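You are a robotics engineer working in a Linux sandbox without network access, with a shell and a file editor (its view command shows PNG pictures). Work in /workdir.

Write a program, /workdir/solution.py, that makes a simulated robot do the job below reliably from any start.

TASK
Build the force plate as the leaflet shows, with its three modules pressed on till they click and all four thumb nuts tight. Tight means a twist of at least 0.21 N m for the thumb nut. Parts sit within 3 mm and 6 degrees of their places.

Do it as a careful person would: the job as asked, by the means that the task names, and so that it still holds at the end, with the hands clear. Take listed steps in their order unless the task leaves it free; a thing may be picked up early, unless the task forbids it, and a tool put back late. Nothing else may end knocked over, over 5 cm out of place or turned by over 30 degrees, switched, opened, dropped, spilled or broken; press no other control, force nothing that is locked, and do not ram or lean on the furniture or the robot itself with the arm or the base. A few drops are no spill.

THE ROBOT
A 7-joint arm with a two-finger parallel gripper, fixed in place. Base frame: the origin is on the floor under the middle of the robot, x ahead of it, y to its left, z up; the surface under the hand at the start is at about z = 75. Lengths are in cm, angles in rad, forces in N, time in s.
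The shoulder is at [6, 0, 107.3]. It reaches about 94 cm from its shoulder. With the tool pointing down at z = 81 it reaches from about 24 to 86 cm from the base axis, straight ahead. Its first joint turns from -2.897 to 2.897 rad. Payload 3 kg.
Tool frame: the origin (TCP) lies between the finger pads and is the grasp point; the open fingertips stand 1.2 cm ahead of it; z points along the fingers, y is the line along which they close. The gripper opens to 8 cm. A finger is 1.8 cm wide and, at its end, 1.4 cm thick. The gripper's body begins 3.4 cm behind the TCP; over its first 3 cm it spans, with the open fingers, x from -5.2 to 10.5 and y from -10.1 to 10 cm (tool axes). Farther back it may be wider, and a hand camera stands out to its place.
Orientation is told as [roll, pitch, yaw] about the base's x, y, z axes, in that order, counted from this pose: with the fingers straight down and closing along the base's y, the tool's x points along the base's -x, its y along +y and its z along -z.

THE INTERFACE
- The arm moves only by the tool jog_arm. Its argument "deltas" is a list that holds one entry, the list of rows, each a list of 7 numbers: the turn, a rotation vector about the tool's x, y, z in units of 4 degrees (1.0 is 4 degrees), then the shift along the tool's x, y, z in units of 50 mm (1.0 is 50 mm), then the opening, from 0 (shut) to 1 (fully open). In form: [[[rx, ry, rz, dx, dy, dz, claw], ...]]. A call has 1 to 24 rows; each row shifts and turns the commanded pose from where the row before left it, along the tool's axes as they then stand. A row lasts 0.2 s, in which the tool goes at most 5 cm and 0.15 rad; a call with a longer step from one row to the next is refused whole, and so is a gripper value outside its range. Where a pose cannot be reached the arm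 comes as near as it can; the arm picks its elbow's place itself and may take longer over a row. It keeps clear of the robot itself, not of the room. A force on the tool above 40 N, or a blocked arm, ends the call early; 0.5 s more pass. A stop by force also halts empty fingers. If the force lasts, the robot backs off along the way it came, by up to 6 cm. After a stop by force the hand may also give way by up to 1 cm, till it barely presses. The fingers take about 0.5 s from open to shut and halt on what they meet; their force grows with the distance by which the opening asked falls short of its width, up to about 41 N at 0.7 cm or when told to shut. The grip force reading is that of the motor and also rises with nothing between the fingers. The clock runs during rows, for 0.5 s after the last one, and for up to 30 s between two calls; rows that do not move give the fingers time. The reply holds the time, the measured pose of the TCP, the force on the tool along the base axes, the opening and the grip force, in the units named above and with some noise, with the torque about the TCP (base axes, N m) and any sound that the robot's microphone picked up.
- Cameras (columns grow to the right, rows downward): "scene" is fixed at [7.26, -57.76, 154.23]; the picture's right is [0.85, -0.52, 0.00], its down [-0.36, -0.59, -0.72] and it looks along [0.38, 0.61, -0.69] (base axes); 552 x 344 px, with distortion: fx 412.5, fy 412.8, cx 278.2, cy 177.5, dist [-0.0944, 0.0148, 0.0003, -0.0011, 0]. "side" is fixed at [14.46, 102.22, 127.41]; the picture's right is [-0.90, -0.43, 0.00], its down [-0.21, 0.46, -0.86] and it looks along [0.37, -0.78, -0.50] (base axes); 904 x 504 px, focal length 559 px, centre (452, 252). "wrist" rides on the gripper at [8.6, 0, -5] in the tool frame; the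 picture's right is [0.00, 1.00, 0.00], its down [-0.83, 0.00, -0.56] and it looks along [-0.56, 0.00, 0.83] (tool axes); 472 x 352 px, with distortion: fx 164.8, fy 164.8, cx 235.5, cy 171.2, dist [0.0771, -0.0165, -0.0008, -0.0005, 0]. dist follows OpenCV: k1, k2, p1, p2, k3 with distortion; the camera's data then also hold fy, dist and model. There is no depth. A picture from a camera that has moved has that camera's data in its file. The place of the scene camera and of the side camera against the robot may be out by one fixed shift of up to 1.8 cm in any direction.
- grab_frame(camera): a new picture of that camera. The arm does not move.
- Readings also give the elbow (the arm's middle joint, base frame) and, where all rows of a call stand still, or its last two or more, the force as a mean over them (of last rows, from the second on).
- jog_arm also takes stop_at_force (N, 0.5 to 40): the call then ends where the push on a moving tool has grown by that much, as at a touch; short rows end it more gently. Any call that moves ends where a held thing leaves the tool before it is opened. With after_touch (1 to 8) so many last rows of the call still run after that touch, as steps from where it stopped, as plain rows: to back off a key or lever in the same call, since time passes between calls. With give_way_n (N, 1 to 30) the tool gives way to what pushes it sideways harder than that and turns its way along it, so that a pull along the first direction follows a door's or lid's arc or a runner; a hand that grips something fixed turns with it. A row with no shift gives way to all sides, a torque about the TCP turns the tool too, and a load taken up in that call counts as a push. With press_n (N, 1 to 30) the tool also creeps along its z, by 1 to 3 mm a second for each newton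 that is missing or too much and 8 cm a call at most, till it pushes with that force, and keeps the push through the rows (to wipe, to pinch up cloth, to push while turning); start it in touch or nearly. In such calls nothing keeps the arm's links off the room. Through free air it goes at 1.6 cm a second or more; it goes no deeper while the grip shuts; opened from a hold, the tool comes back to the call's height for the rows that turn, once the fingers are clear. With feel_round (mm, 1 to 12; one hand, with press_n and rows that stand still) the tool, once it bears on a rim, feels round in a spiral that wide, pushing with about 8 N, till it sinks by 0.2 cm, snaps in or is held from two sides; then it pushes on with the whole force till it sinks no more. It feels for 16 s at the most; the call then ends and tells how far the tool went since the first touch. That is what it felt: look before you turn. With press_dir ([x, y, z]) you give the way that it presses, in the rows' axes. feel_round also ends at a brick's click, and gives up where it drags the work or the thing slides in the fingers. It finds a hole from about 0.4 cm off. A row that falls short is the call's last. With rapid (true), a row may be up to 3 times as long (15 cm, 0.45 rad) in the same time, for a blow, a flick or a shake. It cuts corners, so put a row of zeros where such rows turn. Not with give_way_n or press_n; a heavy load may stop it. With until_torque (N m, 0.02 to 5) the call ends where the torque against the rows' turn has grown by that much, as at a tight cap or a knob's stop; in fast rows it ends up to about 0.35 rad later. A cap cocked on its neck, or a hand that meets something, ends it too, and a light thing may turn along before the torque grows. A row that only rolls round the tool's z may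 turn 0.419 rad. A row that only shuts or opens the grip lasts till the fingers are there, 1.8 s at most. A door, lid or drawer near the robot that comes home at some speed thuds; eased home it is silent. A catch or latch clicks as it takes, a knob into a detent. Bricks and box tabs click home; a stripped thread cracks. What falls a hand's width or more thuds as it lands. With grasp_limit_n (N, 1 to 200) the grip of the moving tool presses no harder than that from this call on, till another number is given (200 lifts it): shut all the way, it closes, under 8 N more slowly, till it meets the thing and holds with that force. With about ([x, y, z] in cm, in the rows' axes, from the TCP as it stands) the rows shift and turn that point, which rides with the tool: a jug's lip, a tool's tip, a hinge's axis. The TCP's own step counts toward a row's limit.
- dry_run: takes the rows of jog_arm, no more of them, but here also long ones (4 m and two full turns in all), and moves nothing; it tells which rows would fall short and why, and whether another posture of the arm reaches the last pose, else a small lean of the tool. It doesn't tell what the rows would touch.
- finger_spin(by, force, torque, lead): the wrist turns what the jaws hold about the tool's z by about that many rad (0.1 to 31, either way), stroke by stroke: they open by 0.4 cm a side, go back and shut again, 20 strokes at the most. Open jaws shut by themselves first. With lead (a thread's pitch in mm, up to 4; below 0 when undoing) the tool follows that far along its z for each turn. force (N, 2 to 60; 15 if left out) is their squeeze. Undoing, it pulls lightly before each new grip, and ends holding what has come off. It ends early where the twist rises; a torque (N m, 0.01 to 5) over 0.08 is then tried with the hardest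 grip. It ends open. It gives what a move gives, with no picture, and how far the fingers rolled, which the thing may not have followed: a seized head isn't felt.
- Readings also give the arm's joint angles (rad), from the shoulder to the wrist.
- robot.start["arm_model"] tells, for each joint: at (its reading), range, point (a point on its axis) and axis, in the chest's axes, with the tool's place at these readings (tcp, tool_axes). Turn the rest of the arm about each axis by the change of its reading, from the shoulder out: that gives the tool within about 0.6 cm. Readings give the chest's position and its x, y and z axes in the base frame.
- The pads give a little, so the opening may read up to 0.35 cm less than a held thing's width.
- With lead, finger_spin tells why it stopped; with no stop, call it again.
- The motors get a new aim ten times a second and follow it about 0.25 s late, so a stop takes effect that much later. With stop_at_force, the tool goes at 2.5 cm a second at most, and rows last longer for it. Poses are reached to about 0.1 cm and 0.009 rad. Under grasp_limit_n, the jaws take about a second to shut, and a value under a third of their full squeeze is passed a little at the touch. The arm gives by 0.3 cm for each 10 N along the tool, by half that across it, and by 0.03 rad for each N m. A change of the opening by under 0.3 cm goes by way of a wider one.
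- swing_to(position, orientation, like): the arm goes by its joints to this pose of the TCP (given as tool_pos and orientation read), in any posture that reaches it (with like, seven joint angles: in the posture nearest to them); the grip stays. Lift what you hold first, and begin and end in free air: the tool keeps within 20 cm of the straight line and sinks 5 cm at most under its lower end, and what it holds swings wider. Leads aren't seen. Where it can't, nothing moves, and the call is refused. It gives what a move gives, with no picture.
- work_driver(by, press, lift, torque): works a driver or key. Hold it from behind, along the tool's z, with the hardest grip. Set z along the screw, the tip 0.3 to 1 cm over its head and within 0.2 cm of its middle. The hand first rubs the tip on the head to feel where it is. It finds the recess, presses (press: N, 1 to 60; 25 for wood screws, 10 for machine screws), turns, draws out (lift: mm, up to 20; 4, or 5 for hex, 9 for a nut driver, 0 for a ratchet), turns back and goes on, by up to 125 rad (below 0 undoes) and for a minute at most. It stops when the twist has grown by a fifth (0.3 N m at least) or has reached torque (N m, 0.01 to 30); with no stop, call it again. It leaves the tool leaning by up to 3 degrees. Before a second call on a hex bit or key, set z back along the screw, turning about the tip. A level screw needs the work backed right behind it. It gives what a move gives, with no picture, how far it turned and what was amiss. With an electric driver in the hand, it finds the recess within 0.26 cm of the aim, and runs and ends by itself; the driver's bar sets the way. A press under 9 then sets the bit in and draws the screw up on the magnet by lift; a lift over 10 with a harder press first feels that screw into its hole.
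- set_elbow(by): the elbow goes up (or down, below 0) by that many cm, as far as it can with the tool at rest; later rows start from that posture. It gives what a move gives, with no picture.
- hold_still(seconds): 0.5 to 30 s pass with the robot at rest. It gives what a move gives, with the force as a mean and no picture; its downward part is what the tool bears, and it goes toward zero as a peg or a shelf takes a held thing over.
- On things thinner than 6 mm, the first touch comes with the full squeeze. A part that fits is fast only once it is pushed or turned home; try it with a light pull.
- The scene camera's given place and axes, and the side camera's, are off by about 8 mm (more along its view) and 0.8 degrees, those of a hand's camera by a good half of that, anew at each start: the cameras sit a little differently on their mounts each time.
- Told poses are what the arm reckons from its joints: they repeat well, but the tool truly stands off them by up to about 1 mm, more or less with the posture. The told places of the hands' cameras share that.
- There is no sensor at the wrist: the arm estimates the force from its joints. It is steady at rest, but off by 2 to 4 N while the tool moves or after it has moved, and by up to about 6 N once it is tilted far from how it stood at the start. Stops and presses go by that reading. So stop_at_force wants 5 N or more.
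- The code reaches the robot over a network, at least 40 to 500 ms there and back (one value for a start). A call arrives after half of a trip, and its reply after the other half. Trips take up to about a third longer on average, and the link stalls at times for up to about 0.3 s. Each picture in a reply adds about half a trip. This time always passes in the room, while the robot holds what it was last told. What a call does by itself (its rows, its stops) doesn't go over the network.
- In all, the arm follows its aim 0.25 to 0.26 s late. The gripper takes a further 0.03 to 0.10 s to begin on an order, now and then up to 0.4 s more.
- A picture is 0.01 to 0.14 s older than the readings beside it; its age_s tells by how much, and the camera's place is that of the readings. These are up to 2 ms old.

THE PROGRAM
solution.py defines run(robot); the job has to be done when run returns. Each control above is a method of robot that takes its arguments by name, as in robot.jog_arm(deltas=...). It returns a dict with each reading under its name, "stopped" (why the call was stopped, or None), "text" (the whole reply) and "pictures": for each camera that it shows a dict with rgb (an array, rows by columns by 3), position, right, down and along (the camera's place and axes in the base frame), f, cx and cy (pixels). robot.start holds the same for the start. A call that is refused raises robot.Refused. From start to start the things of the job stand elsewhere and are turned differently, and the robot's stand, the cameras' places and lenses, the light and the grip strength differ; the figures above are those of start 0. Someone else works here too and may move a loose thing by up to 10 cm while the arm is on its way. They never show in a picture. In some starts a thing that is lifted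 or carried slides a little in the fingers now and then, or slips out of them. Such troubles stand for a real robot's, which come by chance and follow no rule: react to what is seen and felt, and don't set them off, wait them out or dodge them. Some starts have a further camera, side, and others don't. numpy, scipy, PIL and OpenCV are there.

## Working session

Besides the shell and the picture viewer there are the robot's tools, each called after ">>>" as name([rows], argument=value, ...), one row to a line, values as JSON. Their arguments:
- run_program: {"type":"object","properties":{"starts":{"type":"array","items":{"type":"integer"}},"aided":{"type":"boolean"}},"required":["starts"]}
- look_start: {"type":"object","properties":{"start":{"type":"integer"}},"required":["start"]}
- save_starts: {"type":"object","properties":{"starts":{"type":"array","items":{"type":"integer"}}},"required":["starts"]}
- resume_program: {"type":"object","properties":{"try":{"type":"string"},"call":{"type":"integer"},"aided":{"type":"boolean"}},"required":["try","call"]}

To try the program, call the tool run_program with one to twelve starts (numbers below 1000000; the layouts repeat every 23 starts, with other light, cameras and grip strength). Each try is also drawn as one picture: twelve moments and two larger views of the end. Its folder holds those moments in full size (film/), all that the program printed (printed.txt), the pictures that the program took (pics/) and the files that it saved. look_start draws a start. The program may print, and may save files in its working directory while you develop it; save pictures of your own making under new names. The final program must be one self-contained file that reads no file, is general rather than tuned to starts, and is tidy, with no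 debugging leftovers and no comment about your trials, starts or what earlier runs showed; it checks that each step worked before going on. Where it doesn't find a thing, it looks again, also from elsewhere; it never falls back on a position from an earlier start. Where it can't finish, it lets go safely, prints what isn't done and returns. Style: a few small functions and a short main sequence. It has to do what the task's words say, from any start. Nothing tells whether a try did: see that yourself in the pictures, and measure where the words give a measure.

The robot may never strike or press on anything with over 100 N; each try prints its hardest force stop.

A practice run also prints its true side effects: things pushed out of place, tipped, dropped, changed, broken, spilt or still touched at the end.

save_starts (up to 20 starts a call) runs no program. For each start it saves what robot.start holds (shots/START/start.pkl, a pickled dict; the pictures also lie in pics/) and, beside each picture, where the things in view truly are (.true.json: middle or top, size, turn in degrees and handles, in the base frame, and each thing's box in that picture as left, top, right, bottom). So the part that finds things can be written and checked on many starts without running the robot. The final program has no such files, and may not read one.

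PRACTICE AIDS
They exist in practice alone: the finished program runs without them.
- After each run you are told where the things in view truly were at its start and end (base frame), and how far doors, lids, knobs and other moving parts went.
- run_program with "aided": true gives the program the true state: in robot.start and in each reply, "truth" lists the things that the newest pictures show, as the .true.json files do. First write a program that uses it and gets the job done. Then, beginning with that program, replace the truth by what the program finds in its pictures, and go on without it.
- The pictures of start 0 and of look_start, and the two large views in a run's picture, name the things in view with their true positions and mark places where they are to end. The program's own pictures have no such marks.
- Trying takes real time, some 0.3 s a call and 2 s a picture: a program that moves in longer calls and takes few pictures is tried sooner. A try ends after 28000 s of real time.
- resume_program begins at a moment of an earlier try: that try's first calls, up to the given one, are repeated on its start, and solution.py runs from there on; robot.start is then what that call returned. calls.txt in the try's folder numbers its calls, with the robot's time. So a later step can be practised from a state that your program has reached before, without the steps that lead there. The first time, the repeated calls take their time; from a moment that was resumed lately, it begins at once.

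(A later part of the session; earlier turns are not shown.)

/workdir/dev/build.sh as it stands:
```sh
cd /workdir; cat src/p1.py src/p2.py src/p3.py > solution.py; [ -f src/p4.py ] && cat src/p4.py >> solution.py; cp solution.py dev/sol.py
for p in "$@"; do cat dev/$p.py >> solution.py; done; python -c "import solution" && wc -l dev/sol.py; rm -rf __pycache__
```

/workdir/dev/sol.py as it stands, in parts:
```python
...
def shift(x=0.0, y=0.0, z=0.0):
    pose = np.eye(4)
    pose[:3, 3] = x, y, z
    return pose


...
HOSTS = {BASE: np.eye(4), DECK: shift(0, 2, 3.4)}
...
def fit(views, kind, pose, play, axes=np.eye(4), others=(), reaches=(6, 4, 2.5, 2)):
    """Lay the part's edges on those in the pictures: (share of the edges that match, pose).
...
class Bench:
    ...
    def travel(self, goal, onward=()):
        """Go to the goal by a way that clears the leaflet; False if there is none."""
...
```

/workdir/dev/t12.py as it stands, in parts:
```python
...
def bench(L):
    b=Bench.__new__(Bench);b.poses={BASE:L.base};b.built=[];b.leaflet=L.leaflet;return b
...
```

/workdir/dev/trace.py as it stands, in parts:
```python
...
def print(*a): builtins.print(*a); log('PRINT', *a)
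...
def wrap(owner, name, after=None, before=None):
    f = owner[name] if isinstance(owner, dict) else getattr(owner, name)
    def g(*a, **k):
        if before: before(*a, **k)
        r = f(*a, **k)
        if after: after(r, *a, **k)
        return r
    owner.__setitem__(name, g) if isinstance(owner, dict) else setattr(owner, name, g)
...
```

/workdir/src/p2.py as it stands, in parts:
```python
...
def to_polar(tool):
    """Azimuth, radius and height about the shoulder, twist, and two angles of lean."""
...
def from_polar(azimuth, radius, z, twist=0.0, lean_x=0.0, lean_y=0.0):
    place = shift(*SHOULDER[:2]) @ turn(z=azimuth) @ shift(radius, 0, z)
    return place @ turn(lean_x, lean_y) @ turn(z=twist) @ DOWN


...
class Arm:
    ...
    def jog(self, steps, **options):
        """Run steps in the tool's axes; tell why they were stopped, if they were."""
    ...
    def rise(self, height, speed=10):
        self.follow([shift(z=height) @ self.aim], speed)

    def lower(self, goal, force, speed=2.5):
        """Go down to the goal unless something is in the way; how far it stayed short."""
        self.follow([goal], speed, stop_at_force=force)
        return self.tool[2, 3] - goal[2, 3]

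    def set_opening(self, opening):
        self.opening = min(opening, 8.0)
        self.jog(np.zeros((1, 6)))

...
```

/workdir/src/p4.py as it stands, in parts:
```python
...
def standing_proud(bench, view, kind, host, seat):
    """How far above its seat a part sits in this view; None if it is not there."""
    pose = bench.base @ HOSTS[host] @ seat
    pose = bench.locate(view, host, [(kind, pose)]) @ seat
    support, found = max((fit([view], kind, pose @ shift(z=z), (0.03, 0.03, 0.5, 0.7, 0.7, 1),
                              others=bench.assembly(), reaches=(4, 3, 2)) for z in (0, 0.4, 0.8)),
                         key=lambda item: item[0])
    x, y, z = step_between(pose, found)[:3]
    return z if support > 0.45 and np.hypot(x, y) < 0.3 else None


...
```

View /tmp/a.png

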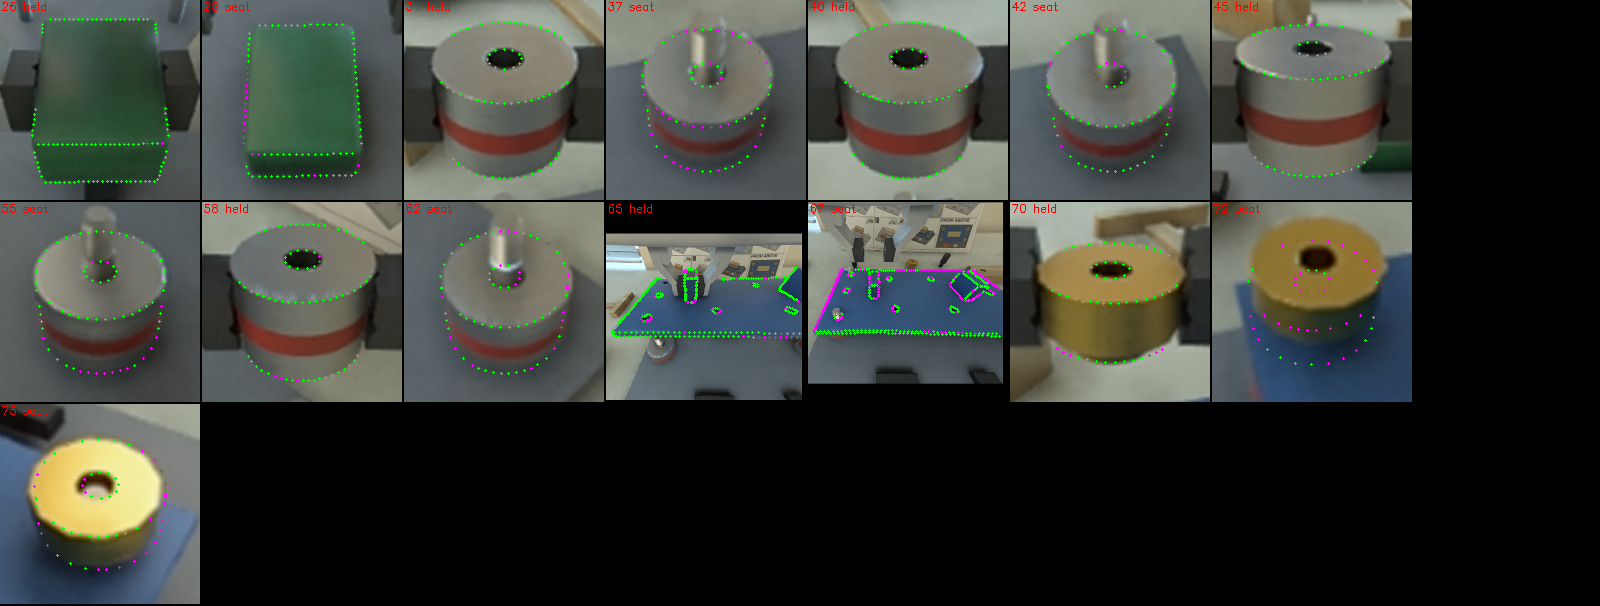

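```bash
cd /workdir && python - <<'E'
p=open('src/p4.py').read()
p=p.replace('''    support, found = max((fit([view], kind, pose @ shift(z=z), (0.03, 0.03, 0.5, 0.7, 0.7, 1),''','''    slack = 0.03 if kind.round else 0.3
    support, found = max((fit([view], kind, pose @ shift(z=z), (slack, slack, 0.5, 0.7, 0.7, 3),''')
open('src/p4.py','w').write(p)
E
cat > dev/probe.py <<'E'

def _probe(r, bench, kind, host, seat):
    if len(bench.built) != 6: return
    arm = bench.arm; az, rad, z = to_polar(bench.base @ HOSTS[host] @ seat)[:3]
    bench.travel(from_polar(az, rad, z + 4.5, 40)); arm.lower(from_polar(az, rad, z + 1.5, 40), 10)
    for op in (3.8, 0):
        arm.set_opening(op); o = []
        for k in range(14 if op == 0 else 6):
            arm.jog(np.array([[0, 0, 0, 0, 0, 4.]])); o.append((arm.reading['torque'][2], arm.gap))
        log('PROBE', arm.reading['grip_force'], [a for a, b in o], [b for a, b in o] if op == 0 else '')
    arm.set_opening(3.8)
    arm.reading = bench.robot.finger_spin(by=1.0, force=60, torque=0.25, lead=1.25); arm.aim = arm.tool
    log('PROBE', arm.reading['stopped'], {k: v for k, v in arm.reading.items() if k not in _STD})
    arm.rise(4)
wrap(G, 'tighten', _probe)
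E
bash dev/build.sh trace probe
```

```text
1229 dev/sol.py
```

>>> run_program(starts=[26,28,29,30,31,32,35,37,39,40,46,1])

```text
start 26: the program ran to its end; ended at 1165 s after 670 calls; force stops 0; side effects: none; picture: runs/016_start26/film.png
truly, at the start (base frame, cm): force plate base middle [48.6, 43.7, 77.6], turned -38.0 degrees; load ring middle [40.9, 25.3, 76.1], turned 77.0 degrees; load ring middle [46.4, 19.8, 76.1], turned -138.0 degrees; load ring middle [85.8, 34.8, 76.1], turned -107.0 degrees; load ring middle [72.3, 7.4, 76.1], turned 154.0 degrees; deck plate middle [23.9, 71.9, 78.0], turned -111.0 degrees; fence peg middle [67.5, 22.2, 76.8], turned -131.0 degrees; fence peg middle [31.8, 27.2, 76.8], turned 57.0 degrees; fence peg middle [65.0, 47.1, 76.8], turned 143.0 degrees; fence peg middle [71.3, 15.1, 76.8], turned 155.0 degrees; vibration sensor middle [56.8, 4.7, 77.1], turned -136.0 degrees; vibration sensor middle [62.7, 30.9, 77.1], turned 97.0 degrees; backing board middle [21.8, 52.5, 75.6], turned 143.0 degrees; pine test piece middle [9.9, 48.7, 77.2], turned -30.0 degrees; amplifier module middle [61.4, 23.8, 75.9], turned -72.0 degrees; battery module middle [78.1, 0.3, 76.5], turned 25.0 degrees
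truly, at the end (base frame, cm): force plate base middle [48.5, 43.6, 77.6], turned -38.0 degrees; load ring middle [55.3, 35.4, 77.3], turned 84.0 degrees; load ring middle [44.1, 55.0, 77.3], turned -116.0 degrees; load ring middle [60.5, 42.0, 77.3], turned 159.0 degrees; load ring middle [38.8, 48.4, 77.3], turned -155.0 degrees; deck plate middle [49.6, 45.3, 80.0], turned 142.0 degrees; fence peg middle [67.5, 22.2, 76.8], turned -131.0 degrees; fence peg middle [31.8, 27.2, 76.8], turned 57.0 degrees; fence peg middle [65.0, 47.1, 76.8], turned 143.0 degrees; fence peg middle [71.3, 15.1, 76.8], turned 155.0 degrees; vibration sensor middle [56.8, 4.7, 77.1], turned -136.0 degrees; vibration sensor middle [62.7, 30.9, 77.1], turned 97.0 degrees; backing board middle [21.8, 52.5, 75.6], turned 143.0 degrees; pine test piece middle [9.9, 48.7, 77.2], turned -30.0 degrees; amplifier module middle [49.7, 45.2, 77.1], turned -37.0 degrees; battery module middle [78.1, 0.3, 76.5], turned 25.0 degrees
amplifier module: it is no longer where it was; trying again
thumb nut: it slipped out of the fingers; trying again
Stopped: no thumb nut was found. Not done: thumb nut, vibration sensor, vibration sensor, fence peg, fence peg, fence peg, fence peg, backing board, pine test piece, battery module, radio module

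start 28: the program ran to its end; ended at 1152 s after 692 calls; force stops 2, the hardest at 40 N; side effects: force nut2 on the floor; picture: runs/016_start28/film.png
truly, at the start (base frame, cm): force plate base middle [50.2, 49.7, 77.6], turned -45.0 degrees; load ring middle [40.3, 29.6, 76.1], turned -24.0 degrees; load ring middle [91.4, 13.1, 76.1], turned 141.0 degrees; load ring middle [74.6, 18.5, 76.1], turned 88.0 degrees; load ring middle [71.3, 4.9, 76.1], turned -141.0 degrees; deck plate middle [13.0, 76.5, 76.6], turned 103.0 degrees; fence peg middle [73.2, 49.3, 76.8], turned 159.0 degrees; fence peg middle [69.6, 55.2, 76.8], turned 82.0 degrees; fence peg middle [64.9, 21.3, 76.8], turned 23.0 degrees; fence peg middle [63.2, 10.6, 76.8], turned 48.0 degrees; vibration sensor middle [65.6, 53.7, 77.1], turned 13.0 degrees; vibration sensor middle [53.5, 18.7, 77.1], turned 170.0 degrees; backing board middle [28.7, 59.9, 75.6], turned 50.0 degrees; pine test piece middle [54.2, 66.6, 77.2], turned -46.0 degrees; amplifier module middle [39.2, 38.8, 75.9], turned 176.0 degrees; battery module middle [73.3, 10.8, 76.5], turned 117.0 degrees
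truly, at the end (base frame, cm): force plate base middle [50.0, 49.6, 77.6], turned -45.0 degrees; load ring middle [46.9, 61.4, 77.3], turned 32.0 degrees; load ring middle [55.9, 40.6, 77.3], turned -24.0 degrees; load ring middle [41.0, 55.5, 77.3], turned 134.0 degrees; load ring middle [61.8, 46.7, 77.3], turned -97.0 degrees; deck plate middle [51.3, 51.1, 80.0], turned -44.0 degrees; fence peg middle [73.2, 49.3, 76.8], turned 159.0 degrees; fence peg middle [69.6, 55.2, 76.8], turned 82.0 degrees; fence peg middle [64.9, 21.3, 76.8], turned 23.0 degrees; fence peg middle [63.2, 10.6, 76.8], turned 48.0 degrees; vibration sensor middle [65.6, 53.7, 77.1], turned 13.0 degrees; vibration sensor middle [53.5, 18.7, 77.1], turned 170.0 degrees; backing board middle [28.7, 59.9, 75.6], turned 50.0 degrees; pine test piece middle [54.2, 66.6, 77.2], turned -46.0 degrees; amplifier module middle [51.4, 51.0, 77.1], turned 135.0 degrees; battery module middle [73.3, 10.8, 76.5], turned 117.0 degrees
Stopped: a thumb nut did not go down its thread. Not done: thumb nut, thumb nut, vibration sensor, vibration sensor, fence peg, fence peg, fence peg, fence peg, backing board, pine test piece, battery module, radio module

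start 29: the program ran to its end; ended at 1128 s after 754 calls; force stops 1, the hardest at 40 N; side effects: none; picture: runs/016_start29/film.png
truly, at the start (base frame, cm): force plate base middle [38.2, 46.6, 77.6], turned -48.0 degrees; load ring middle [55.6, 16.1, 76.1], turned 161.0 degrees; load ring middle [37.7, 18.3, 76.1], turned 156.0 degrees; load ring middle [61.3, 1.7, 76.1], turned 175.0 degrees; load ring middle [69.3, 10.2, 76.1], turned 159.0 degrees; deck plate middle [24.4, 73.7, 77.6], turned 22.0 degrees; fence peg middle [51.0, 9.3, 76.8], turned -9.0 degrees; fence peg middle [51.9, 51.9, 76.8], turned 174.0 degrees; fence peg middle [79.0, 32.8, 76.8], turned 159.0 degrees; fence peg middle [57.8, 21.5, 76.8], turned 29.0 degrees; vibration sensor middle [92.8, 19.2, 77.1], turned -81.0 degrees; vibration sensor middle [74.3, 33.8, 75.9], turned -53.0 degrees; backing board middle [12.2, 53.9, 75.6], turned 51.0 degrees; pine test piece middle [28.7, 33.0, 77.2], turned -70.0 degrees; amplifier module middle [46.6, 15.2, 75.9], turned 134.0 degrees; battery module middle [37.4, 26.3, 76.5], turned -45.0 degrees
truly, at the end (base frame, cm): force plate base middle [37.9, 46.7, 77.6], turned -47.0 degrees; load ring middle [29.1, 52.9, 77.3], turned -141.0 degrees; load ring middle [49.5, 43.1, 77.3], turned -162.0 degrees; load ring middle [35.4, 58.5, 77.3], turned -127.0 degrees; load ring middle [43.4, 37.4, 77.3], turned -168.0 degrees; deck plate middle [39.3, 48.0, 80.0], turned -48.0 degrees; fence peg middle [51.0, 9.3, 76.8], turned -9.0 degrees; fence peg middle [51.9, 51.9, 76.8], turned 174.0 degrees; fence peg middle [79.0, 32.8, 76.8], turned 159.0 degrees; fence peg middle [57.8, 21.5, 76.8], turned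 29.0 degrees; vibration sensor middle [92.8, 19.2, 77.1], turned -81.0 degrees; vibration sensor middle [74.3, 33.8, 75.9], turned -53.0 degrees; backing board middle [12.2, 53.9, 75.6], turned 51.0 degrees; pine test piece middle [28.7, 33.0, 77.2], turned -70.0 degrees; amplifier module middle [39.4, 48.0, 77.1], turned 133.0 degrees; battery module middle [37.4, 26.2, 76.5], turned -45.0 degrees
deck plate: it is not seen in its place; trying again
thumb nut: it slipped out of the fingers; trying again
thumb nut: it is not seen in its place; trying again
thumb nut: it is not seen in its place; trying again
thumb nut: it slipped out of the fingers; trying again
thumb nut: it is not seen in its place; trying again
Stopped: no thumb nut was found. Not done: thumb nut, thumb nut, vibration sensor, vibration sensor, fence peg, fence peg, fence peg, fence peg, backing board, pine test piece, battery module, radio module

start 30: the program ran to its end; ended at 833 s after 498 calls; force stops 0; side effects: none; picture: runs/016_start30/film.png
truly, at the start (base frame, cm): force plate base middle [35.4, 49.5, 77.6], turned -45.0 degrees; load ring middle [56.9, 30.1, 76.1], turned -108.0 degrees; load ring middle [30.8, 31.6, 76.1], turned -6.0 degrees; load ring middle [45.4, 20.3, 76.1], turned -167.0 degrees; load ring middle [70.7, 15.6, 76.1], turned -9.0 degrees; deck plate middle [20.4, 82.6, 77.4], turned -148.0 degrees; fence peg middle [39.1, 63.4, 76.8], turned 137.0 degrees; fence peg middle [48.1, 10.7, 76.8], turned -160.0 degrees; fence peg middle [59.3, 47.9, 75.7], turned -53.0 degrees; fence peg middle [51.1, 25.9, 76.8], turned -115.0 degrees; vibration sensor middle [68.7, 40.2, 77.1], turned 31.0 degrees; vibration sensor middle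 [53.0, 53.8, 77.1], turned -151.0 degrees; backing board middle [-2.0, 70.0, 75.6], turned 103.0 degrees; pine test piece middle [11.5, 61.6, 77.2], turned -86.0 degrees; amplifier module middle [24.3, 37.3, 75.9], turned -141.0 degrees; battery module middle [65.4, 23.2, 76.5], turned 0.0 degrees
truly, at the end (base frame, cm): force plate base middle [35.4, 49.5, 77.6], turned -45.0 degrees; load ring middle [56.9, 30.1, 76.1], turned -108.0 degrees; load ring middle [30.8, 31.6, 76.1], turned -6.0 degrees; load ring middle [28.0, 55.0, 77.8], turned -128.0 degrees; load ring middle [70.9, 15.9, 76.1], turned -15.0 degrees; deck plate middle [20.4, 82.6, 77.4], turned -148.0 degrees; fence peg middle [39.1, 63.4, 76.8], turned 137.0 degrees; fence peg middle [48.1, 10.7, 76.8], turned -160.0 degrees; fence peg middle [59.3, 47.9, 75.7], turned -53.0 degrees; fence peg middle [51.1, 25.9, 76.8], turned -115.0 degrees; vibration sensor middle [68.7, 40.2, 77.1], turned 31.0 degrees; vibration sensor middle [53.0, 53.8, 77.1], turned -151.0 degrees; backing board middle [-2.0, 70.0, 75.6], turned 103.0 degrees; pine test piece middle [11.5, 61.6, 77.2], turned -86.0 degrees; amplifier module middle [36.8, 50.9, 77.1], turned -45.0 degrees; battery module middle [65.4, 23.2, 76.5], turned 0.0 degrees
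load ring: it slipped out of the fingers; trying again
load ring: it would not go in; trying again
load ring: it would not go in; trying again
load ring: it would not go in; trying again
load ring: it would not go in; trying again
load ring: it would not go in; trying again
load ring: it would not go in; trying again
load ring: it would not go in; trying again
load ring: it would not go in; trying again
load ring: it would not go in; trying again
Stopped: the load ring could not be put in place. Not done: load ring, load ring, load ring, load ring, deck plate, thumb nut, thumb nut, thumb nut, thumb nut, vibration sensor, vibration sensor, fence peg, fence peg, fence peg, fence peg, backing board, pine test piece, battery module, radio module

start 31: the program ran to its end; ended at 937 s after 557 calls; force stops 5, the hardest at 40 N; side effects: none; picture: runs/016_start31/film.png
truly, at the start (base frame, cm): force plate base middle [45.2, 19.7, 77.6], turned -92.0 degrees; load ring middle [66.6, -17.2, 76.1], turned -19.0 degrees; load ring middle [58.9, -30.1, 76.1], turned -174.0 degrees; load ring middle [73.6, -11.2, 76.1], turned 87.0 degrees; load ring middle [53.7, -4.2, 76.1], turned -70.0 degrees; deck plate middle [47.5, 60.2, 78.1], turned 163.0 degrees; fence peg middle [58.4, 7.6, 76.8], turned 96.0 degrees; fence peg middle [35.9, -20.0, 76.8], turned 76.0 degrees; fence peg middle [54.8, -12.8, 76.8], turned -125.0 degrees; fence peg middle [49.0, -2.9, 76.8], turned 159.0 degrees; vibration sensor middle [45.3, -22.9, 77.1], turned -107.0 degrees; vibration sensor middle [40.2, -28.7, 77.1], turned 149.0 degrees; backing board middle [41.5, 68.3, 75.6], turned 17.0 degrees; pine test piece middle [40.5, 42.3, 77.2], turned 86.0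 degrees; amplifier module middle [30.1, 26.3, 75.9], turned -61.0 degrees; battery module middle [34.2, -31.8, 76.5], turned -3.0 degrees
truly, at the end (base frame, cm): force plate base middle [44.9, 19.8, 77.6], turned -91.0 degrees; load ring middle [50.8, 9.1, 77.3], turned 41.0 degrees; load ring middle [42.9, 30.3, 77.3], turned -46.0 degrees; load ring middle [51.3, 30.1, 77.3], turned 115.0 degrees; load ring middle [42.5, 9.3, 77.3], turned -42.0 degrees; deck plate middle [46.9, 19.8, 80.0], turned 88.0 degrees; fence peg middle [58.4, 7.6, 76.8], turned 96.0 degrees; fence peg middle [35.9, -20.0, 76.8], turned 76.0 degrees; fence peg middle [54.8, -12.8, 76.8], turned -125.0 degrees; fence peg middle [49.0, -2.9, 76.8], turned 159.0 degrees; vibration sensor middle [45.3, -22.9, 77.1], turned -107.0 degrees; vibration sensor middle [40.2, -28.7, 77.1], turned 149.0 degrees; backing board middle [41.5, 68.3, 75.6], turned 17.0 degrees; pine test piece middle [40.5, 42.3, 77.2], turned 86.0 degrees; amplifier module middle [46.9, 19.8, 77.1], turned -92.0 degrees; battery module middle [34.2, -31.8, 76.5], turned -3.0 degrees
thumb nut: it is not seen in its place; trying again
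Stopped: a thumb nut did not go down its thread. Not done: thumb nut, thumb nut, vibration sensor, vibration sensor, fence peg, fence peg, fence peg, fence peg, backing board, pine test piece, battery module, radio module

start 32: the program ran to its end; ended at 857 s after 448 calls; force stops 0; side effects: force amp on the floor; picture: runs/016_start32/film.png
truly, at the start (base frame, cm): force plate base middle [56.0, 26.0, 77.6], turned -89.0 degrees; load ring middle [58.0, -1.6, 76.1], turned 94.0 degrees; load ring middle [70.1, 27.4, 76.1], turned 14.0 degrees; load ring middle [50.0, -2.5, 76.1], turned -42.0 degrees; load ring middle [42.5, -12.9, 76.1], turned -78.0 degrees; deck plate middle [48.1, 72.3, 77.8], turned -18.0 degrees; fence peg middle [59.6, -9.3, 76.8], turned 19.0 degrees; fence peg middle [36.9, 26.4, 76.8], turned -143.0 degrees; fence peg middle [73.4, 10.3, 76.8], turned 62.0 degrees; fence peg middle [74.2, 17.9, 76.8], turned 117.0 degrees; vibration sensor middle [39.8, 11.8, 77.1], turned 26.0 degrees; vibration sensor middle [67.6, -25.9, 77.1], turned -123.0 degrees; backing board middle [44.2, 68.2, 75.6], turned -99.0 degrees; pine test piece middle [47.8, 50.3, 77.2], turned -118.0 degrees; amplifier module middle [39.2, 34.7, 75.9], turned 42.0 degrees; battery module middle [51.4, -13.7, 76.5], turned -6.0 degrees
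truly, at the end (base frame, cm): force plate base middle [56.0, 26.0, 77.6], turned -89.0 degrees; load ring middle [58.0, -1.6, 76.1], turned 94.0 degrees; load ring middle [70.1, 27.4, 76.1], turned 14.0 degrees; load ring middle [50.0, -2.5, 76.1], turned -42.0 degrees; load ring middle [42.5, -12.9, 76.1], turned -78.0 degrees; deck plate middle [48.1, 72.3, 77.8], turned -18.0 degrees; fence peg middle [59.6, -9.3, 76.8], turned 19.0 degrees; fence peg middle [36.9, 26.4, 76.8], turned -143.0 degrees; fence peg middle [73.4, 10.3, 76.8], turned 62.0 degrees; fence peg middle [74.2, 17.9, 76.8], turned 117.0 degrees; vibration sensor middle [39.8, 11.8, 77.1], turned 26.0 degrees; vibration sensor middle [67.6, -25.9, 77.1], turned -123.0 degrees; backing board middle [44.2, 68.2, 75.6], turned -99.0 degrees; pine test piece middle [47.8, 50.3, 77.2], turned -118.0 degrees; amplifier module middle [-1.1, 32.7, 0.9], turned 57.0 degrees; battery module middle [51.4, -13.7, 76.5], turned -6.0 degrees
amplifier module: it slipped out of the fingers; trying again
amplifier module: it would not go in; trying again
amplifier module: it would not go in; trying again
amplifier module: it would not go in; trying again
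amplifier module: it would not go in; trying again
amplifier module: it would not go in; trying again
amplifier module: it slipped out of the fingers; trying again
Stopped: no amplifier module was found. Not done: amplifier module, load ring, load ring, load ring, load ring, deck plate, thumb nut, thumb nut, thumb nut, thumb nut, vibration sensor, vibration sensor, fence peg, fence peg, fence peg, fence peg, backing board, pine test piece, battery module, radio module

start 35: the program ran to its end; ended at 417 s after 279 calls; force stops 0; side effects: none; picture: runs/016_start35/film.png
truly, at the start (base frame, cm): force plate base middle [63.5, 31.7, 77.6], turned -112.0 degrees; load ring middle [80.0, -9.1, 76.1], turned -171.0 degrees; load ring middle [55.3, -6.3, 76.1], turned 177.0 degrees; load ring middle [45.9, 23.5, 76.1], turned 67.0 degrees; load ring middle [83.1, -14.7, 76.1], turned 7.0 degrees; deck plate middle [64.9, 67.5, 78.2], turned -126.0 degrees; fence peg middle [61.9, 4.9, 76.8], turned 25.0 degrees; fence peg middle [55.0, 8.0, 76.8], turned 62.0 degrees; fence peg middle [59.2, -11.7, 76.8], turned -79.0 degrees; fence peg middle [73.0, -20.2, 76.8], turned 149.0 degrees; vibration sensor middle [58.1, -1.1, 77.1], turned -171.0 degrees; vibration sensor middle [55.1, 12.1, 77.1], turned 162.0 degrees; backing board middle [46.9, 70.9, 75.6], turned -122.0 degrees; pine test piece middle [44.7, 57.2, 77.2], turned 153.0 degrees; amplifier module middle [62.4, -5.7, 75.9], turned -175.0 degrees; battery module middle [63.0, -24.2, 76.5], turned -83.0 degrees
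truly, at the end (base frame, cm): force plate base middle [63.5, 31.7, 77.6], turned -112.0 degrees; load ring middle [65.4, 19.7, 77.3], turned -134.0 degrees; load ring middle [65.4, 42.3, 77.3], turned -157.0 degrees; load ring middle [73.1, 39.1, 77.3], turned 34.0 degrees; load ring middle [57.6, 22.8, 77.3], turned 90.0 degrees; deck plate middle [64.7, 67.1, 78.2], turned -125.0 degrees; fence peg middle [61.9, 4.9, 76.8], turned 25.0 degrees; fence peg middle [55.0, 8.0, 76.8], turned 62.0 degrees; fence peg middle [59.2, -11.7, 76.8], turned -79.0 degrees; fence peg middle [73.0, -20.2, 76.8], turned 149.0 degrees; vibration sensor middle [58.1, -1.1, 77.1], turned -171.0 degrees; vibration sensor middle [55.1, 12.1, 77.1], turned 162.0 degrees; backing board middle [46.9, 70.9, 75.6], turned -122.0 degrees; pine test piece middle [44.7, 57.2, 77.2], turned 153.0 degrees; amplifier module middle [65.3, 31.0, 77.1], turned -112.0 degrees; battery module middle [63.0, -24.2, 76.5], turned -83.0 degrees
load ring: it is no longer where it was; trying again
deck plate: something is in the way of the fingers; trying again
deck plate: something is in the way of the fingers; trying again
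deck plate: something is in the way of the fingers; trying again
deck plate: something is in the way of the fingers; trying again
deck plate: something is in the way of the fingers; trying again
deck plate: something is in the way of the fingers; trying again
deck plate: something is in the way of the fingers; trying again
deck plate: something is in the way of the fingers; trying again
deck plate: something is in the way of the fingers; trying again
deck plate: something is in the way of the fingers; trying again
Stopped: the deck plate could not be put in place. Not done: deck plate, thumb nut, thumb nut, thumb nut, thumb nut, vibration sensor, vibration sensor, fence peg, fence peg, fence peg, fence peg, backing board, pine test piece, battery module, radio module

start 37: the program ran to its end; ended at 427 s after 309 calls; force stops 0; side effects: none; picture: runs/016_start37/film.png
truly, at the start (base frame, cm): force plate base middle [39.8, 53.6, 77.6], turned 137.0 degrees; load ring middle [74.4, 37.2, 76.1], turned -26.0 degrees; load ring middle [84.4, 17.7, 76.1], turned 55.0 degrees; load ring middle [57.4, 19.6, 76.1], turned 168.0 degrees; load ring middle [36.2, 26.1, 76.1], turned 66.0 degrees; deck plate middle [5.3, 83.8, 76.6], turned -146.0 degrees; fence peg middle [32.5, 40.5, 76.8], turned 120.0 degrees; fence peg middle [29.3, 28.8, 76.8], turned 90.0 degrees; fence peg middle [57.8, 47.8, 76.8], turned 84.0 degrees; fence peg middle [49.3, 23.7, 76.8], turned -59.0 degrees; vibration sensor middle [60.3, 25.0, 77.1], turned -73.0 degrees; vibration sensor middle [50.6, 31.0, 77.1], turned -85.0 degrees; backing board middle [22.5, 43.0, 75.6], turned -64.0 degrees; pine test piece middle [5.3, 61.4, 77.2], turned -12.0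 degrees; amplifier module middle [56.3, 34.0, 75.9], turned -43.0 degrees; battery module middle [70.9, 17.4, 76.5], turned 73.0 degrees
truly, at the end (base frame, cm): force plate base middle [39.8, 53.6, 77.6], turned 137.0 degrees; load ring middle [27.9, 56.2, 77.3], turned 5.0 degrees; load ring middle [33.6, 62.5, 77.3], turned 174.0 degrees; load ring middle [48.9, 47.9, 77.3], turned -163.0 degrees; load ring middle [43.1, 41.9, 77.3], turned 67.0 degrees; deck plate middle [38.5, 52.1, 80.0], turned 136.0 degrees; fence peg middle [32.5, 40.5, 76.8], turned 120.0 degrees; fence peg middle [29.3, 28.8, 76.8], turned 90.0 degrees; fence peg middle [57.8, 47.8, 76.8], turned 84.0 degrees; fence peg middle [49.3, 23.7, 76.8], turned -59.0 degrees; vibration sensor middle [60.3, 25.0, 77.1], turned -73.0 degrees; vibration sensor middle [50.6, 31.0, 77.1], turned -85.0 degrees; backing board middle [22.5, 43.0, 75.6], turned -64.0 degrees; pine test piece middle [5.3, 61.4, 77.2], turned -12.0 degrees; amplifier module middle [38.4, 52.1, 77.1], turned -43.0 degrees; battery module middle [70.9, 17.4, 76.5], turned 73.0 degrees
deck plate: it is not seen in its place; trying again
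deck plate: it is not seen in its place; trying again
thumb nut: it is not seen in its place; trying again
Stopped: the hand cannot get round a thumb nut. Not done: thumb nut, thumb nut, thumb nut, thumb nut, vibration sensor, vibration sensor, fence peg, fence peg, fence peg, fence peg, backing board, pine test piece, battery module, radio module

start 39: the program ran to its end; ended at 1429 s after 863 calls; force stops 1, the hardest at 40 N; side effects: none; picture: runs/016_start39/film.png
truly, at the start (base frame, cm): force plate base middle [47.3, 35.9, 77.6], turned -3.0 degrees; load ring middle [45.5, 4.8, 76.1], turned -30.0 degrees; load ring middle [42.8, -3.3, 76.1], turned -154.0 degrees; load ring middle [54.0, -12.6, 76.1], turned -88.0 degrees; load ring middle [81.9, -5.4, 76.1], turned 75.0 degrees; deck plate middle [45.9, 76.1, 77.4], turned -159.0 degrees; fence peg middle [42.0, 14.2, 76.8], turned -19.0 degrees; fence peg middle [50.2, -2.6, 76.8], turned -154.0 degrees; fence peg middle [51.0, 8.1, 76.8], turned -83.0 degrees; fence peg middle [37.8, 21.7, 76.8], turned -148.0 degrees; vibration sensor middle [66.9, -15.0, 77.1], turned -17.0 degrees; vibration sensor middle [75.1, 2.0, 77.1], turned 153.0 degrees; backing board middle [39.4, 68.2, 75.6], turned -76.0 degrees; pine test piece middle [42.3, 52.5, 77.2], turned 151.0 degrees; amplifier module middle [39.2, -22.2, 75.9], turned -104.0 degrees; battery module middle [32.3, 2.1, 76.5], turned -11.0 degrees
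truly, at the end (base frame, cm): force plate base middle [47.2, 35.6, 77.6], turned -4.0 degrees; load ring middle [37.2, 42.6, 77.3], turned 23.0 degrees; load ring middle [57.5, 32.6, 77.3], turned -124.0 degrees; load ring middle [36.6, 34.2, 77.3], turned -33.0 degrees; load ring middle [58.2, 41.0, 77.3], turned 115.0 degrees; deck plate middle [47.5, 37.5, 80.0], turned 175.0 degrees; fence peg middle [42.0, 14.2, 76.8], turned -19.0 degrees; fence peg middle [50.2, -2.6, 76.8], turned -154.0 degrees; fence peg middle [51.0, 8.1, 76.8], turned -83.0 degrees; fence peg middle [37.8, 21.7, 76.8], turned -148.0 degrees; vibration sensor middle [66.9, -15.0, 77.1], turned -17.0 degrees; vibration sensor middle [75.1, 2.0, 77.1], turned 153.0 degrees; backing board middle [39.4, 68.2, 75.6], turned -77.0 degrees; pine test piece middle [42.3, 52.5, 77.2], turned 151.0 degrees; amplifier module middle [47.4, 37.6, 77.1], turned -5.0 degrees; battery module middle [32.3, 2.1, 76.5], turned -11.0 degrees
thumb nut: it slipped out of the fingers; trying again
thumb nut: it is not seen in its place; trying again
thumb nut: it is not seen in its place; trying again
thumb nut: something is in the way of the fingers; trying again
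thumb nut: something is in the way of the fingers; trying again
thumb nut: something is in the way of the fingers; trying again
thumb nut: something is in the way of the fingers; trying again
thumb nut: something is in the way of the fingers; trying again
thumb nut: something is in the way of the fingers; trying again
Stopped: no thumb nut was found. Not done: thumb nut, vibration sensor, vibration sensor, fence peg, fence peg, fence peg, fence peg, backing board, pine test piece, battery module, radio module

start 40: the program ran to its end; ended at 1516 s after 863 calls; force stops 0; side effects: none; picture: runs/016_start40/film.png
truly, at the start (base frame, cm): force plate base middle [47.3, 35.1, 77.6], turned -48.0 degrees; load ring middle [43.7, 13.2, 76.1], turned -19.0 degrees; load ring middle [62.0, -2.5, 76.1], turned 140.0 degrees; load ring middle [79.8, -6.9, 76.1], turned 173.0 degrees; load ring middle [91.6, 2.0, 76.1], turned -78.0 degrees; deck plate middle [15.3, 68.4, 77.7], turned -165.0 degrees; fence peg middle [67.6, 12.6, 76.8], turned -106.0 degrees; fence peg middle [62.9, 43.0, 76.8], turned 87.0 degrees; fence peg middle [55.6, 5.3, 76.8], turned 76.0 degrees; fence peg middle [46.0, 8.4, 76.8], turned -121.0 degrees; vibration sensor middle [68.2, 16.2, 75.9], turned -57.0 degrees; vibration sensor middle [78.0, 31.5, 77.1], turned 42.0 degrees; backing board middle [24.9, 49.3, 75.6], turned 35.0 degrees; pine test piece middle [29.9, 25.2, 77.2], turned 147.0 degrees; amplifier module middle [48.9, 3.5, 75.9], turned -159.0 degrees; battery module middle [61.0, 16.4, 76.5], turned -99.0 degrees
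truly, at the end (base frame, cm): force plate base middle [47.2, 35.0, 77.6], turned -49.0 degrees; load ring middle [52.4, 25.6, 77.3], turned -8.0 degrees; load ring middle [38.6, 41.5, 77.3], turned -162.0 degrees; load ring middle [45.0, 47.0, 77.3], turned -123.0 degrees; load ring middle [58.8, 31.1, 77.3], turned 145.0 degrees; deck plate middle [48.7, 36.4, 80.0], turned 131.0 degrees; fence peg middle [64.0, 15.1, 75.7], turned -127.0 degrees; fence peg middle [44.0, 37.1, 79.5], turned 129.0 degrees; fence peg middle [48.8, 31.7, 79.5], turned 147.0 degrees; fence peg middle [48.7, 41.1, 79.5], turned -65.0 degrees; vibration sensor middle [55.5, 28.5, 79.9], turned -64.0 degrees; vibration sensor middle [41.8, 44.3, 79.9], turned 64.0 degrees; backing board middle [24.9, 49.3, 75.6], turned 35.0 degrees; pine test piece middle [29.9, 25.2, 77.2], turned 147.0 degrees; amplifier module middle [48.7, 36.3, 77.1], turned -49.0 degrees; battery module middle [61.0, 16.4, 76.5], turned -99.0 degrees
Stopped: no fence peg was found. Not done: fence peg, backing board, pine test piece, battery module, radio module

start 46: the program ran to its end; ended at 395 s after 296 calls; force stops 0; side effects: none; picture: runs/016_start46/film.png
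truly, at the start (base frame, cm): force plate base middle [55.0, 15.0, 77.6], turned -90.0 degrees; load ring middle [38.4, 26.0, 76.1], turned 18.0 degrees; load ring middle [80.0, -16.0, 76.1], turned -154.0 degrees; load ring middle [52.9, -25.6, 76.1], turned 19.0 degrees; load ring middle [46.0, -3.2, 76.1], turned 159.0 degrees; deck plate middle [62.2, 59.4, 77.6], turned -171.0 degrees; fence peg middle [69.3, -32.6, 76.8], turned -155.0 degrees; fence peg middle [57.4, -15.1, 76.8], turned -173.0 degrees; fence peg middle [68.7, 26.2, 76.8], turned 63.0 degrees; fence peg middle [70.1, 2.8, 76.8], turned 33.0 degrees; vibration sensor middle [73.3, -19.3, 77.1], turned -149.0 degrees; vibration sensor middle [77.9, -25.0, 77.1], turned -26.0 degrees; backing board middle [42.0, 60.8, 75.6], turned -57.0 degrees; pine test piece middle [47.5, 39.2, 77.2], turned -48.0 degrees; amplifier module middle [37.6, -1.6, 75.9], turned 19.0 degrees; battery module middle [37.7, 6.6, 76.5], turned 21.0 degrees
truly, at the end (base frame, cm): force plate base middle [55.0, 15.0, 77.6], turned -90.0 degrees; load ring middle [52.7, 4.5, 77.3], turned -27.0 degrees; load ring middle [61.2, 25.6, 77.3], turned -105.0 degrees; load ring middle [52.7, 25.5, 77.3], turned 83.0 degrees; load ring middle [64.0, 36.3, 76.1], turned -143.0 degrees; deck plate middle [62.2, 59.4, 77.6], turned -171.0 degrees; fence peg middle [69.3, -32.6, 76.8], turned -155.0 degrees; fence peg middle [57.4, -15.1, 76.8], turned -173.0 degrees; fence peg middle [68.7, 26.2, 76.8], turned 63.0 degrees; fence peg middle [70.1, 2.8, 76.8], turned 33.0 degrees; vibration sensor middle [73.3, -19.3, 77.1], turned -149.0 degrees; vibration sensor middle [77.9, -25.0, 77.1], turned -26.0 degrees; backing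 board middle [42.0, 60.8, 75.6], turned -57.0 degrees; pine test piece middle [47.5, 39.2, 77.2], turned -48.0 degrees; amplifier module middle [57.0, 15.0, 77.1], turned 90.0 degrees; battery module middle [37.7, 6.6, 76.5], turned 21.0 degrees
load ring: it slipped out of the fingers; trying again
load ring: it slipped out of the fingers; trying again
Stopped: no load ring was found. Not done: load ring, deck plate, thumb nut, thumb nut, thumb nut, thumb nut, vibration sensor, vibration sensor, fence peg, fence peg, fence peg, fence peg, backing board, pine test piece, battery module, radio module

start 1: the program ran to its end; ended at 1060 s after 687 calls; force stops 0; side effects: force nut3 on the floor; picture: runs/016_start1/film.png
truly, at the start (base frame, cm): force plate base middle [42.1, 46.2, 77.6], turned -46.0 degrees; load ring middle [64.8, 3.3, 76.1], turned 105.0 degrees; load ring middle [60.2, 12.4, 76.1], turned -44.0 degrees; load ring middle [45.6, 14.3, 76.1], turned 130.0 degrees; load ring middle [65.1, 21.7, 76.1], turned -12.0 degrees; deck plate middle [19.2, 74.4, 78.2], turned -175.0 degrees; fence peg middle [57.9, 50.9, 76.8], turned -136.0 degrees; fence peg middle [83.8, 27.6, 76.8], turned 111.0 degrees; fence peg middle [76.3, 36.7, 76.8], turned -76.0 degrees; fence peg middle [88.5, 16.7, 76.8], turned -151.0 degrees; vibration sensor middle [68.0, 9.2, 77.1], turned -141.0 degrees; vibration sensor middle [61.5, 40.7, 77.1], turned 16.0 degrees; backing board middle [10.8, 53.4, 75.6], turned 162.0 degrees; pine test piece middle [28.5, 37.6, 77.2], turned 149.0 degrees; amplifier module middle [56.6, 23.6, 75.9], turned -176.0 degrees; battery module middle [42.0, 20.4, 76.5], turned -72.0 degrees
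truly, at the end (base frame, cm): force plate base middle [41.7, 46.1, 77.6], turned -46.0 degrees; load ring middle [38.8, 57.9, 77.3], turned 163.0 degrees; load ring middle [53.5, 42.9, 77.3], turned -15.0 degrees; load ring middle [47.5, 37.1, 77.3], turned 129.0 degrees; load ring middle [32.8, 52.1, 77.3], turned 34.0 degrees; deck plate middle [43.1, 47.6, 80.0], turned 134.0 degrees; fence peg middle [57.9, 50.9, 76.8], turned -136.0 degrees; fence peg middle [83.8, 27.6, 76.8], turned 111.0 degrees; fence peg middle [76.3, 36.7, 76.8], turned -76.0 degrees; fence peg middle [88.5, 16.7, 76.8], turned -151.0 degrees; vibration sensor middle [68.0, 9.2, 77.1], turned -141.0 degrees; vibration sensor middle [61.5, 40.7, 77.1], turned 16.0 degrees; backing board middle [10.8, 53.4, 75.6], turned 162.0 degrees; pine test piece middle [28.5, 37.6, 77.2], turned 149.0 degrees; amplifier module middle [43.1, 47.5, 77.1], turned -46.0 degrees; battery module middle [42.0, 20.4, 76.5], turned -72.0 degrees
amplifier module: it is no longer where it was; trying again
load ring: it slipped out of the fingers; trying again
thumb nut: it is not seen in its place; trying again
Stopped: no thumb nut was found. Not done: thumb nut, vibration sensor, vibration sensor, fence peg, fence peg, fence peg, fence peg, backing board, pine test piece, battery module, radio module
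```

```bash
cd /workdir; for r in runs/016_start*; do echo "== $r $(tail -1 $r/out.txt)"; grep -B1 "slipped" $r/out.txt | grep "^ #" | sed -E 's/, /,/g; s/ q \[[^]]*\]//; s/ T \[[^]]*\]//' | cut -c1-260; done; grep -h PROBE runs/016_start{1,26,29,31}/out.txt | sed 's/, /,/g' | cut -c1-330
```

```text
== runs/016_start1 END real 1617
 #176 5  258.7 [60.34,12.5,81.48] [0.0,0.005,1.049] F [-0.5,-0.4,-1.2] g 0.0 16.5 stopped in row 5: the held thing left the tool  (1.9s)
== runs/016_start26 END real 1669
 #558 5  1018.7 [81.8,27.56,81.44] [0.0,-0.346,1.047] F [0.4,-0.4,0.1] g 0.0 22.2   (1.8s)
== runs/016_start28 END real 1811
== runs/016_start29 END real 1688
 #508 19  812.7 [64.63,14.52,88.97] [0.005,0.157,1.363] F [0.8,0.7,3.1] g 0.0 14.4 stopped in row 9: the held thing left the tool {'heard': 'thud'} (2.1s)
 #581 5  936.5 [41.13,33.26,82.47] [0.07,-0.169,1.04] F [0.5,0.2,0.7] g 0.0 15.4   (3.2s)
== runs/016_start30 END real 1397
 #103 16  135.6 [26.43,55.44,84.11] [-0.002,-0.003,2.094] F [-0.7,0.3,2.1] g 0.0 24.0   (4.9s)
== runs/016_start31 END real 1534
== runs/016_start32 END real 1060
 #81 12  107.3 [56.3,26.95,88.87] [0.005,-0.003,1.506] F [1.1,-2.1,-2.9] g 0.0 16.9 stopped in row 10: the held thing left the tool  (3.0s)
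 #371 24  762.6 [40.16,32.82,89.01] [0.003,0.005,2.26] F [0.9,-0.3,-1.3] g 0.0 16.8 stopped in row 7: the held thing left the tool {'heard': 'thud,thud'} (1.9s)
== runs/016_start35 END real 476
== runs/016_start37 END real 607
== runs/016_start39 END real 2131
 #208 5  353.4 [67.31,9.12,81.55] [0.0,-0.171,0.285] F [-0.1,2.2,0.7] g 0.0 27.9 stopped in row 5: the held thing left the tool  (1.9s)
== runs/016_start40 END real 2268
== runs/016_start46 END real 506
 #112 18  138.0 [56.86,-16.19,89.05] [-0.007,-0.002,0.449] F [1.5,4.4,0.3] g 0.0 14.8 stopped in row 6: the held thing left the tool  (1.4s)
 #145 14  186.0 [61.16,25.35,84.16] [-0.002,0.002,1.305] F [0.5,1.0,1.6] g 0.0 18.5   (4.1s)
PROBE 0.1 [-0.03,-0.01,0.03,0.02,-0.16,-0.09] 
PROBE 20.9 [0.03,-0.01,-0.05,0.03,0.23,0.25,0.24,0.11,0.03,0.13,0.12,0.39,0.2,0.1] [2.96,2.96,2.92,2.89,2.89,2.92,2.96,2.96,2.96,2.92,2.89,2.89,2.92,2.92]
PROBE None {'mean force': [-1.93,0.32,-0.2],'fingers rolled': 0.995,'strokes': 2}
PROBE 0.1 [0.05,-0.02,-0.03,0.01,0.08,0.09] 
PROBE 28.9 [0.0,0.09,0.36,0.45,0.35,0.26,0.24,0.18,0.14,0.42,0.37,0.39,0.32,0.26] [2.93,2.89,2.89,2.93,2.96,2.96,2.96,2.93,2.89,2.89,2.89,2.93,2.96,2.96]
PROBE the twist at the wrist rose to the torque asked for {'mean force': [2.09,-0.61,-0.22],'fingers rolled': 0.017,'strokes': 2}
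PROBE 0.1 [0.15,0.03,0.13,0.32,0.32,0.34] 
PROBE 19.9 [0.25,0.32,0.19,0.26,0.35,0.42,0.31,0.33,0.15,0.25,0.24,0.18,0.34,0.32] [2.95,2.95,2.93,2.88,2.88,2.93,2.95,2.95,2.95,2.95,2.93,2.88,2.91,2.94]
PROBE None {'mean force': [1.17,1.38,0.02],'fingers rolled': 0.995,'strokes': 1}
PROBE 0.1 [-0.06,-0.02,0.03,0.03,-0.2,-0.16] 
PROBE 21.0 [0.11,-0.01,-0.12,0.2,0.2,0.28,0.09,-0.06,-0.01,-0.12,-0.04,0.22,0.21,0.23] [2.97,2.94,2.89,2.89,2.92,2.94,2.97,2.97,2.94,2.92,2.89,2.89,2.94,2.97]
PROBE the twist at the wrist rose to the torque asked for {'mean force': [-0.89,-0.75,0.09],'stops so far': '2,the hardest at 40 N','fingers rolled': 0.384,'strokes': 2}
```

```bash
cd /workdir && python - <<'E'
import re,glob,ast
for r in sorted(glob.glob('runs/016_start*')):
    ev=[];n=0
    for l in open(r+'/out.txt'):
        if l.startswith('TAKE'): ev.append(' '+l.split()[3][:3 ]+':')
        if l.startswith('HELD'):
            m=re.search(r'sup (\S+) (\S+) move (\[.*?\]) (\[.*?\])',l);d=ast.literal_eval(m[3]);a=ast.literal_eval(m[4])
            if max(map(abs,d))>.2 or max(map(abs,a))>2.5 or float(m[2])<.7: ev.append('(%s/%s x%.1f z%.1f p%.0f)'%(m[1][1:],m[2][1:],d[0],d[2],a[1]))
        if 'slipped' in l: ev.append('DROP')
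    print(r[9:],''.join(ev))
E
```

```text
start1  mod: mod:(.89/.93 x-0.3 z0.6 p-0) rin: rin: rin: rin:DROP rin: pla: nut: nut: nut:(.94/.94 x-0.3 z0.2 p-2) nut: nut:
start26  mod: mod: rin: rin: rin: rin: pla: nut: nut: nut:(.9/.92 x-0.3 z0.1 p-2) nut:DROP nut:
start28  mod:(.89/.91 x-0.4 z0.1 p0) rin: rin: rin: rin: pla: nut: nut: nut:(.93/.93 x-0.5 z0.3 p-2)
start29  mod: rin: rin: rin:(.95/.95 x0.2 z0.1 p-0) rin: pla: pla: nut:(.87/.9 x-0.5 z0.3 p-1)(.73/.79 x0.3 z-0.1 p0) nut:(.89/.89 x0.2 z-0.1 p0) nut:DROP nut:(.87/.89 x-0.2 z0.1 p-2) nut:(.84/.85 x-0.2 z0.1 p-1)(.9/.9 x0.2 z-0.1 p11)(.42/.44 x-0.3 z0.0 p-1)(.41/.42 x0.0 z0.0 p-0) nut:DROP nut:(.81/.81 x-0.4 z0.2 p0) nut:
start30  mod: rin:DROP rin:(.87/.89 x0.2 z-0.1 p4) rin: rin: rin: rin: rin: rin: rin: rin:
start31  mod: rin: rin: rin: rin: pla: nut:(.73/.93 x-0.7 z0.4 p-1) nut: nut:(.92/.92 x-0.3 z0.2 p-2) nut:(.71/.73 x-0.2 z0.1 p-3)
start32  mod:DROP mod: mod:(.79/.88 x-0.2 z0.1 p0)(.8/.91 x0.2 z-0.1 p4)(.93/.93 x-0.1 z0.1 p-3) mod:(.82/.92 x-0.2 z0.1 p1)(.76/.91 x0.2 z-0.1 p4)(.91/.92 x-0.2 z0.1 p-3) mod:(.91/.93 x-0.2 z0.1 p0) mod:(.84/.94 x-0.3 z0.0 p1) mod:DROP mod:
start35  mod: rin: rin: rin: rin: rin: pla: pla: pla: pla: pla: pla: pla: pla: pla: pla:
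start37  mod: rin: rin: rin: rin: pla: pla: pla: nut:(.92/.92 x-0.3 z0.1 p-1) nut:(.9/.92 x-0.2 z0.2 p-1)(.92/.92 x0.1 z0.1 p14)
start39  mod: rin: rin: rin: rin: pla: nut:DROP nut: nut: nut:(.73/.78 x-0.2 z0.1 p-4)(.95/.95 x-0.1 z0.1 p4)(.3/.71 x1.7 z-0.7 p27) nut: nut: nut: nut: nut: nut: nut:(.75/.77 x-0.2 z0.2 p-3) nut:(.76/.86 x-0.4 z0.2 p-1) nut:
start40  mod: rin: rin: rin: rin: pla: nut:(.94/.94 x-0.4 z0.2 p-2) nut: nut: nut:(.92/.92 x-0.2 z0.1 p-1) sen:(.9/.9 x-0.1 z0.1 p3) sen:(.83/.86 x-0.6 z0.1 p-3) peg:(.63/.76 x-0.6 z0.4 p-14)(.47/.69 x0.4 z-0.2 p19) peg:(.63/.71 x0.1 z0.0 p5) peg:(.58/.68 x-0.1 z-0.1 p0)(.62/.7 x0.1 z0.0 p5) peg:
start46  mod: rin:DROP rin: rin:DROP rin: rin: rin:
```

```bash
cd /workdir && cat > dev/c.sh <<'E'
# usage: c.sh run firstline lastline : compact log
sed -n "$2,$3p" /workdir/runs/$1/out.txt | grep -v " dry  (" | sed -E "s/'(stop_at_force|press_n|until_torque|feel_round)': /\1=/g; s/stop_at_force/stop/; s/ q \[[^]]*\]//; s/ T \[[^]]*\]//; s/, /,/g; s/\] \[[^]]*\] F/] F/; s/\([0-9.]+s\)//; s/the tool went since the first touch/went/; s/it sank and bears again,or is held from two sides/SANK/; s/stopped in row/@/; s/ #[0-9]+ PIC /P/; s/ [0-9]+\.[0-9] \[/ [/; s/'stops so far[^}]*//; s/ +/ /g" | cut -c1-170
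E
for s in 1 28 31 37; do grep -n "PUT_IN\|PRINT\|TIGHTEN\|passed its" runs/016_start$s/out.txt | sed -n '6,$p' | cut -c1-40 | tr '\n' '|'; echo; echo; done
```

```text
256:PRINT load ring: it slipped out of t|272:PUT_IN 4 load ring t 273.2 real 324 |306:PUT_IN 5 deck plate t 303.4 real 359|358:PUT_IN 6 thumb nut t 365.7 real 466 |378:TIGHTEN 6 thumb nut t 380.2 real 495|510:PUT_IN 7 thumb nut t 588.5 real 924 |530:TIGHTEN 7 thumb nut t 603.6 real 951|628:PUT_IN 8 thumb nut t 752.9 real 1183|653:PRINT thumb nut: it is not seen in i|676:PUT_IN 8 thumb nut t 794.5 real 1233|696:TIGHTEN 8 thumb nut t 808.2 real 125|907:PRINT Stopped: no thumb nut was foun|

273:PUT_IN 5 deck plate t 332.9 real 432|307:PUT_IN 6 thumb nut t 373.1 real 491 |328:TIGHTEN 6 thumb nut t 396.8 real 550|478:PUT_IN 7 thumb nut t 637.8 real 1043|496:TIGHTEN 7 thumb nut t 652.6 real 106|579:PUT_IN 8 thumb nut t 794.1 real 1290|599:TIGHTEN 8 thumb nut t 810.5 real 131|617: #463 12  851.2 [56.09, 40.95, 80.29|642: #488 12  910.6 [55.94, 40.93, 80.3]|848:PRINT Stopped: a thumb nut did not g|

314:PUT_IN 5 deck plate t 336.7 real 417|348:PUT_IN 6 thumb nut t 373.9 real 471 |369:TIGHTEN 6 thumb nut t 395.2 real 528|425: #310 12 {'until_torque': 0.3} 500.7|435: #320 12 {'until_torque': 0.3} 515.5|496:PUT_IN 7 thumb nut t 593.3 real 947 |516:TIGHTEN 7 thumb nut t 606.8 real 969|573: #435 12 {'until_torque': 0.3} 721.6|602:PUT_IN 8 thumb nut t 760.6 real 1216|627:PRINT thumb nut: it is not seen in i|643: #479 10 {'stop_at_force': 10} 795.5|647:PUT_IN 8 thumb nut t 798.9 real 1268|665:TIGHTEN 8 thumb nut t 808.7 real 128|696: #521 12 {'until_torque': 0.3} 869.8|734:PRINT Stopped: a thumb nut did not g|

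273:PUT_IN 5 deck plate t 246.0 real 325|299:PRINT deck plate: it is not seen in |323:PUT_IN 5 deck plate t 290.3 real 392|348:PRINT deck plate: it is not seen in |372:PUT_IN 5 deck plate t 329.0 real 445|406:PUT_IN 6 thumb nut t 361.2 real 494 |431:PRINT thumb nut: it is not seen in i|453:PUT_IN 6 thumb nut t 399.0 real 542 |474:TIGHTEN 6 thumb nut t 418.1 real 596|479:PRINT Stopped: the hand cannot get r|
```

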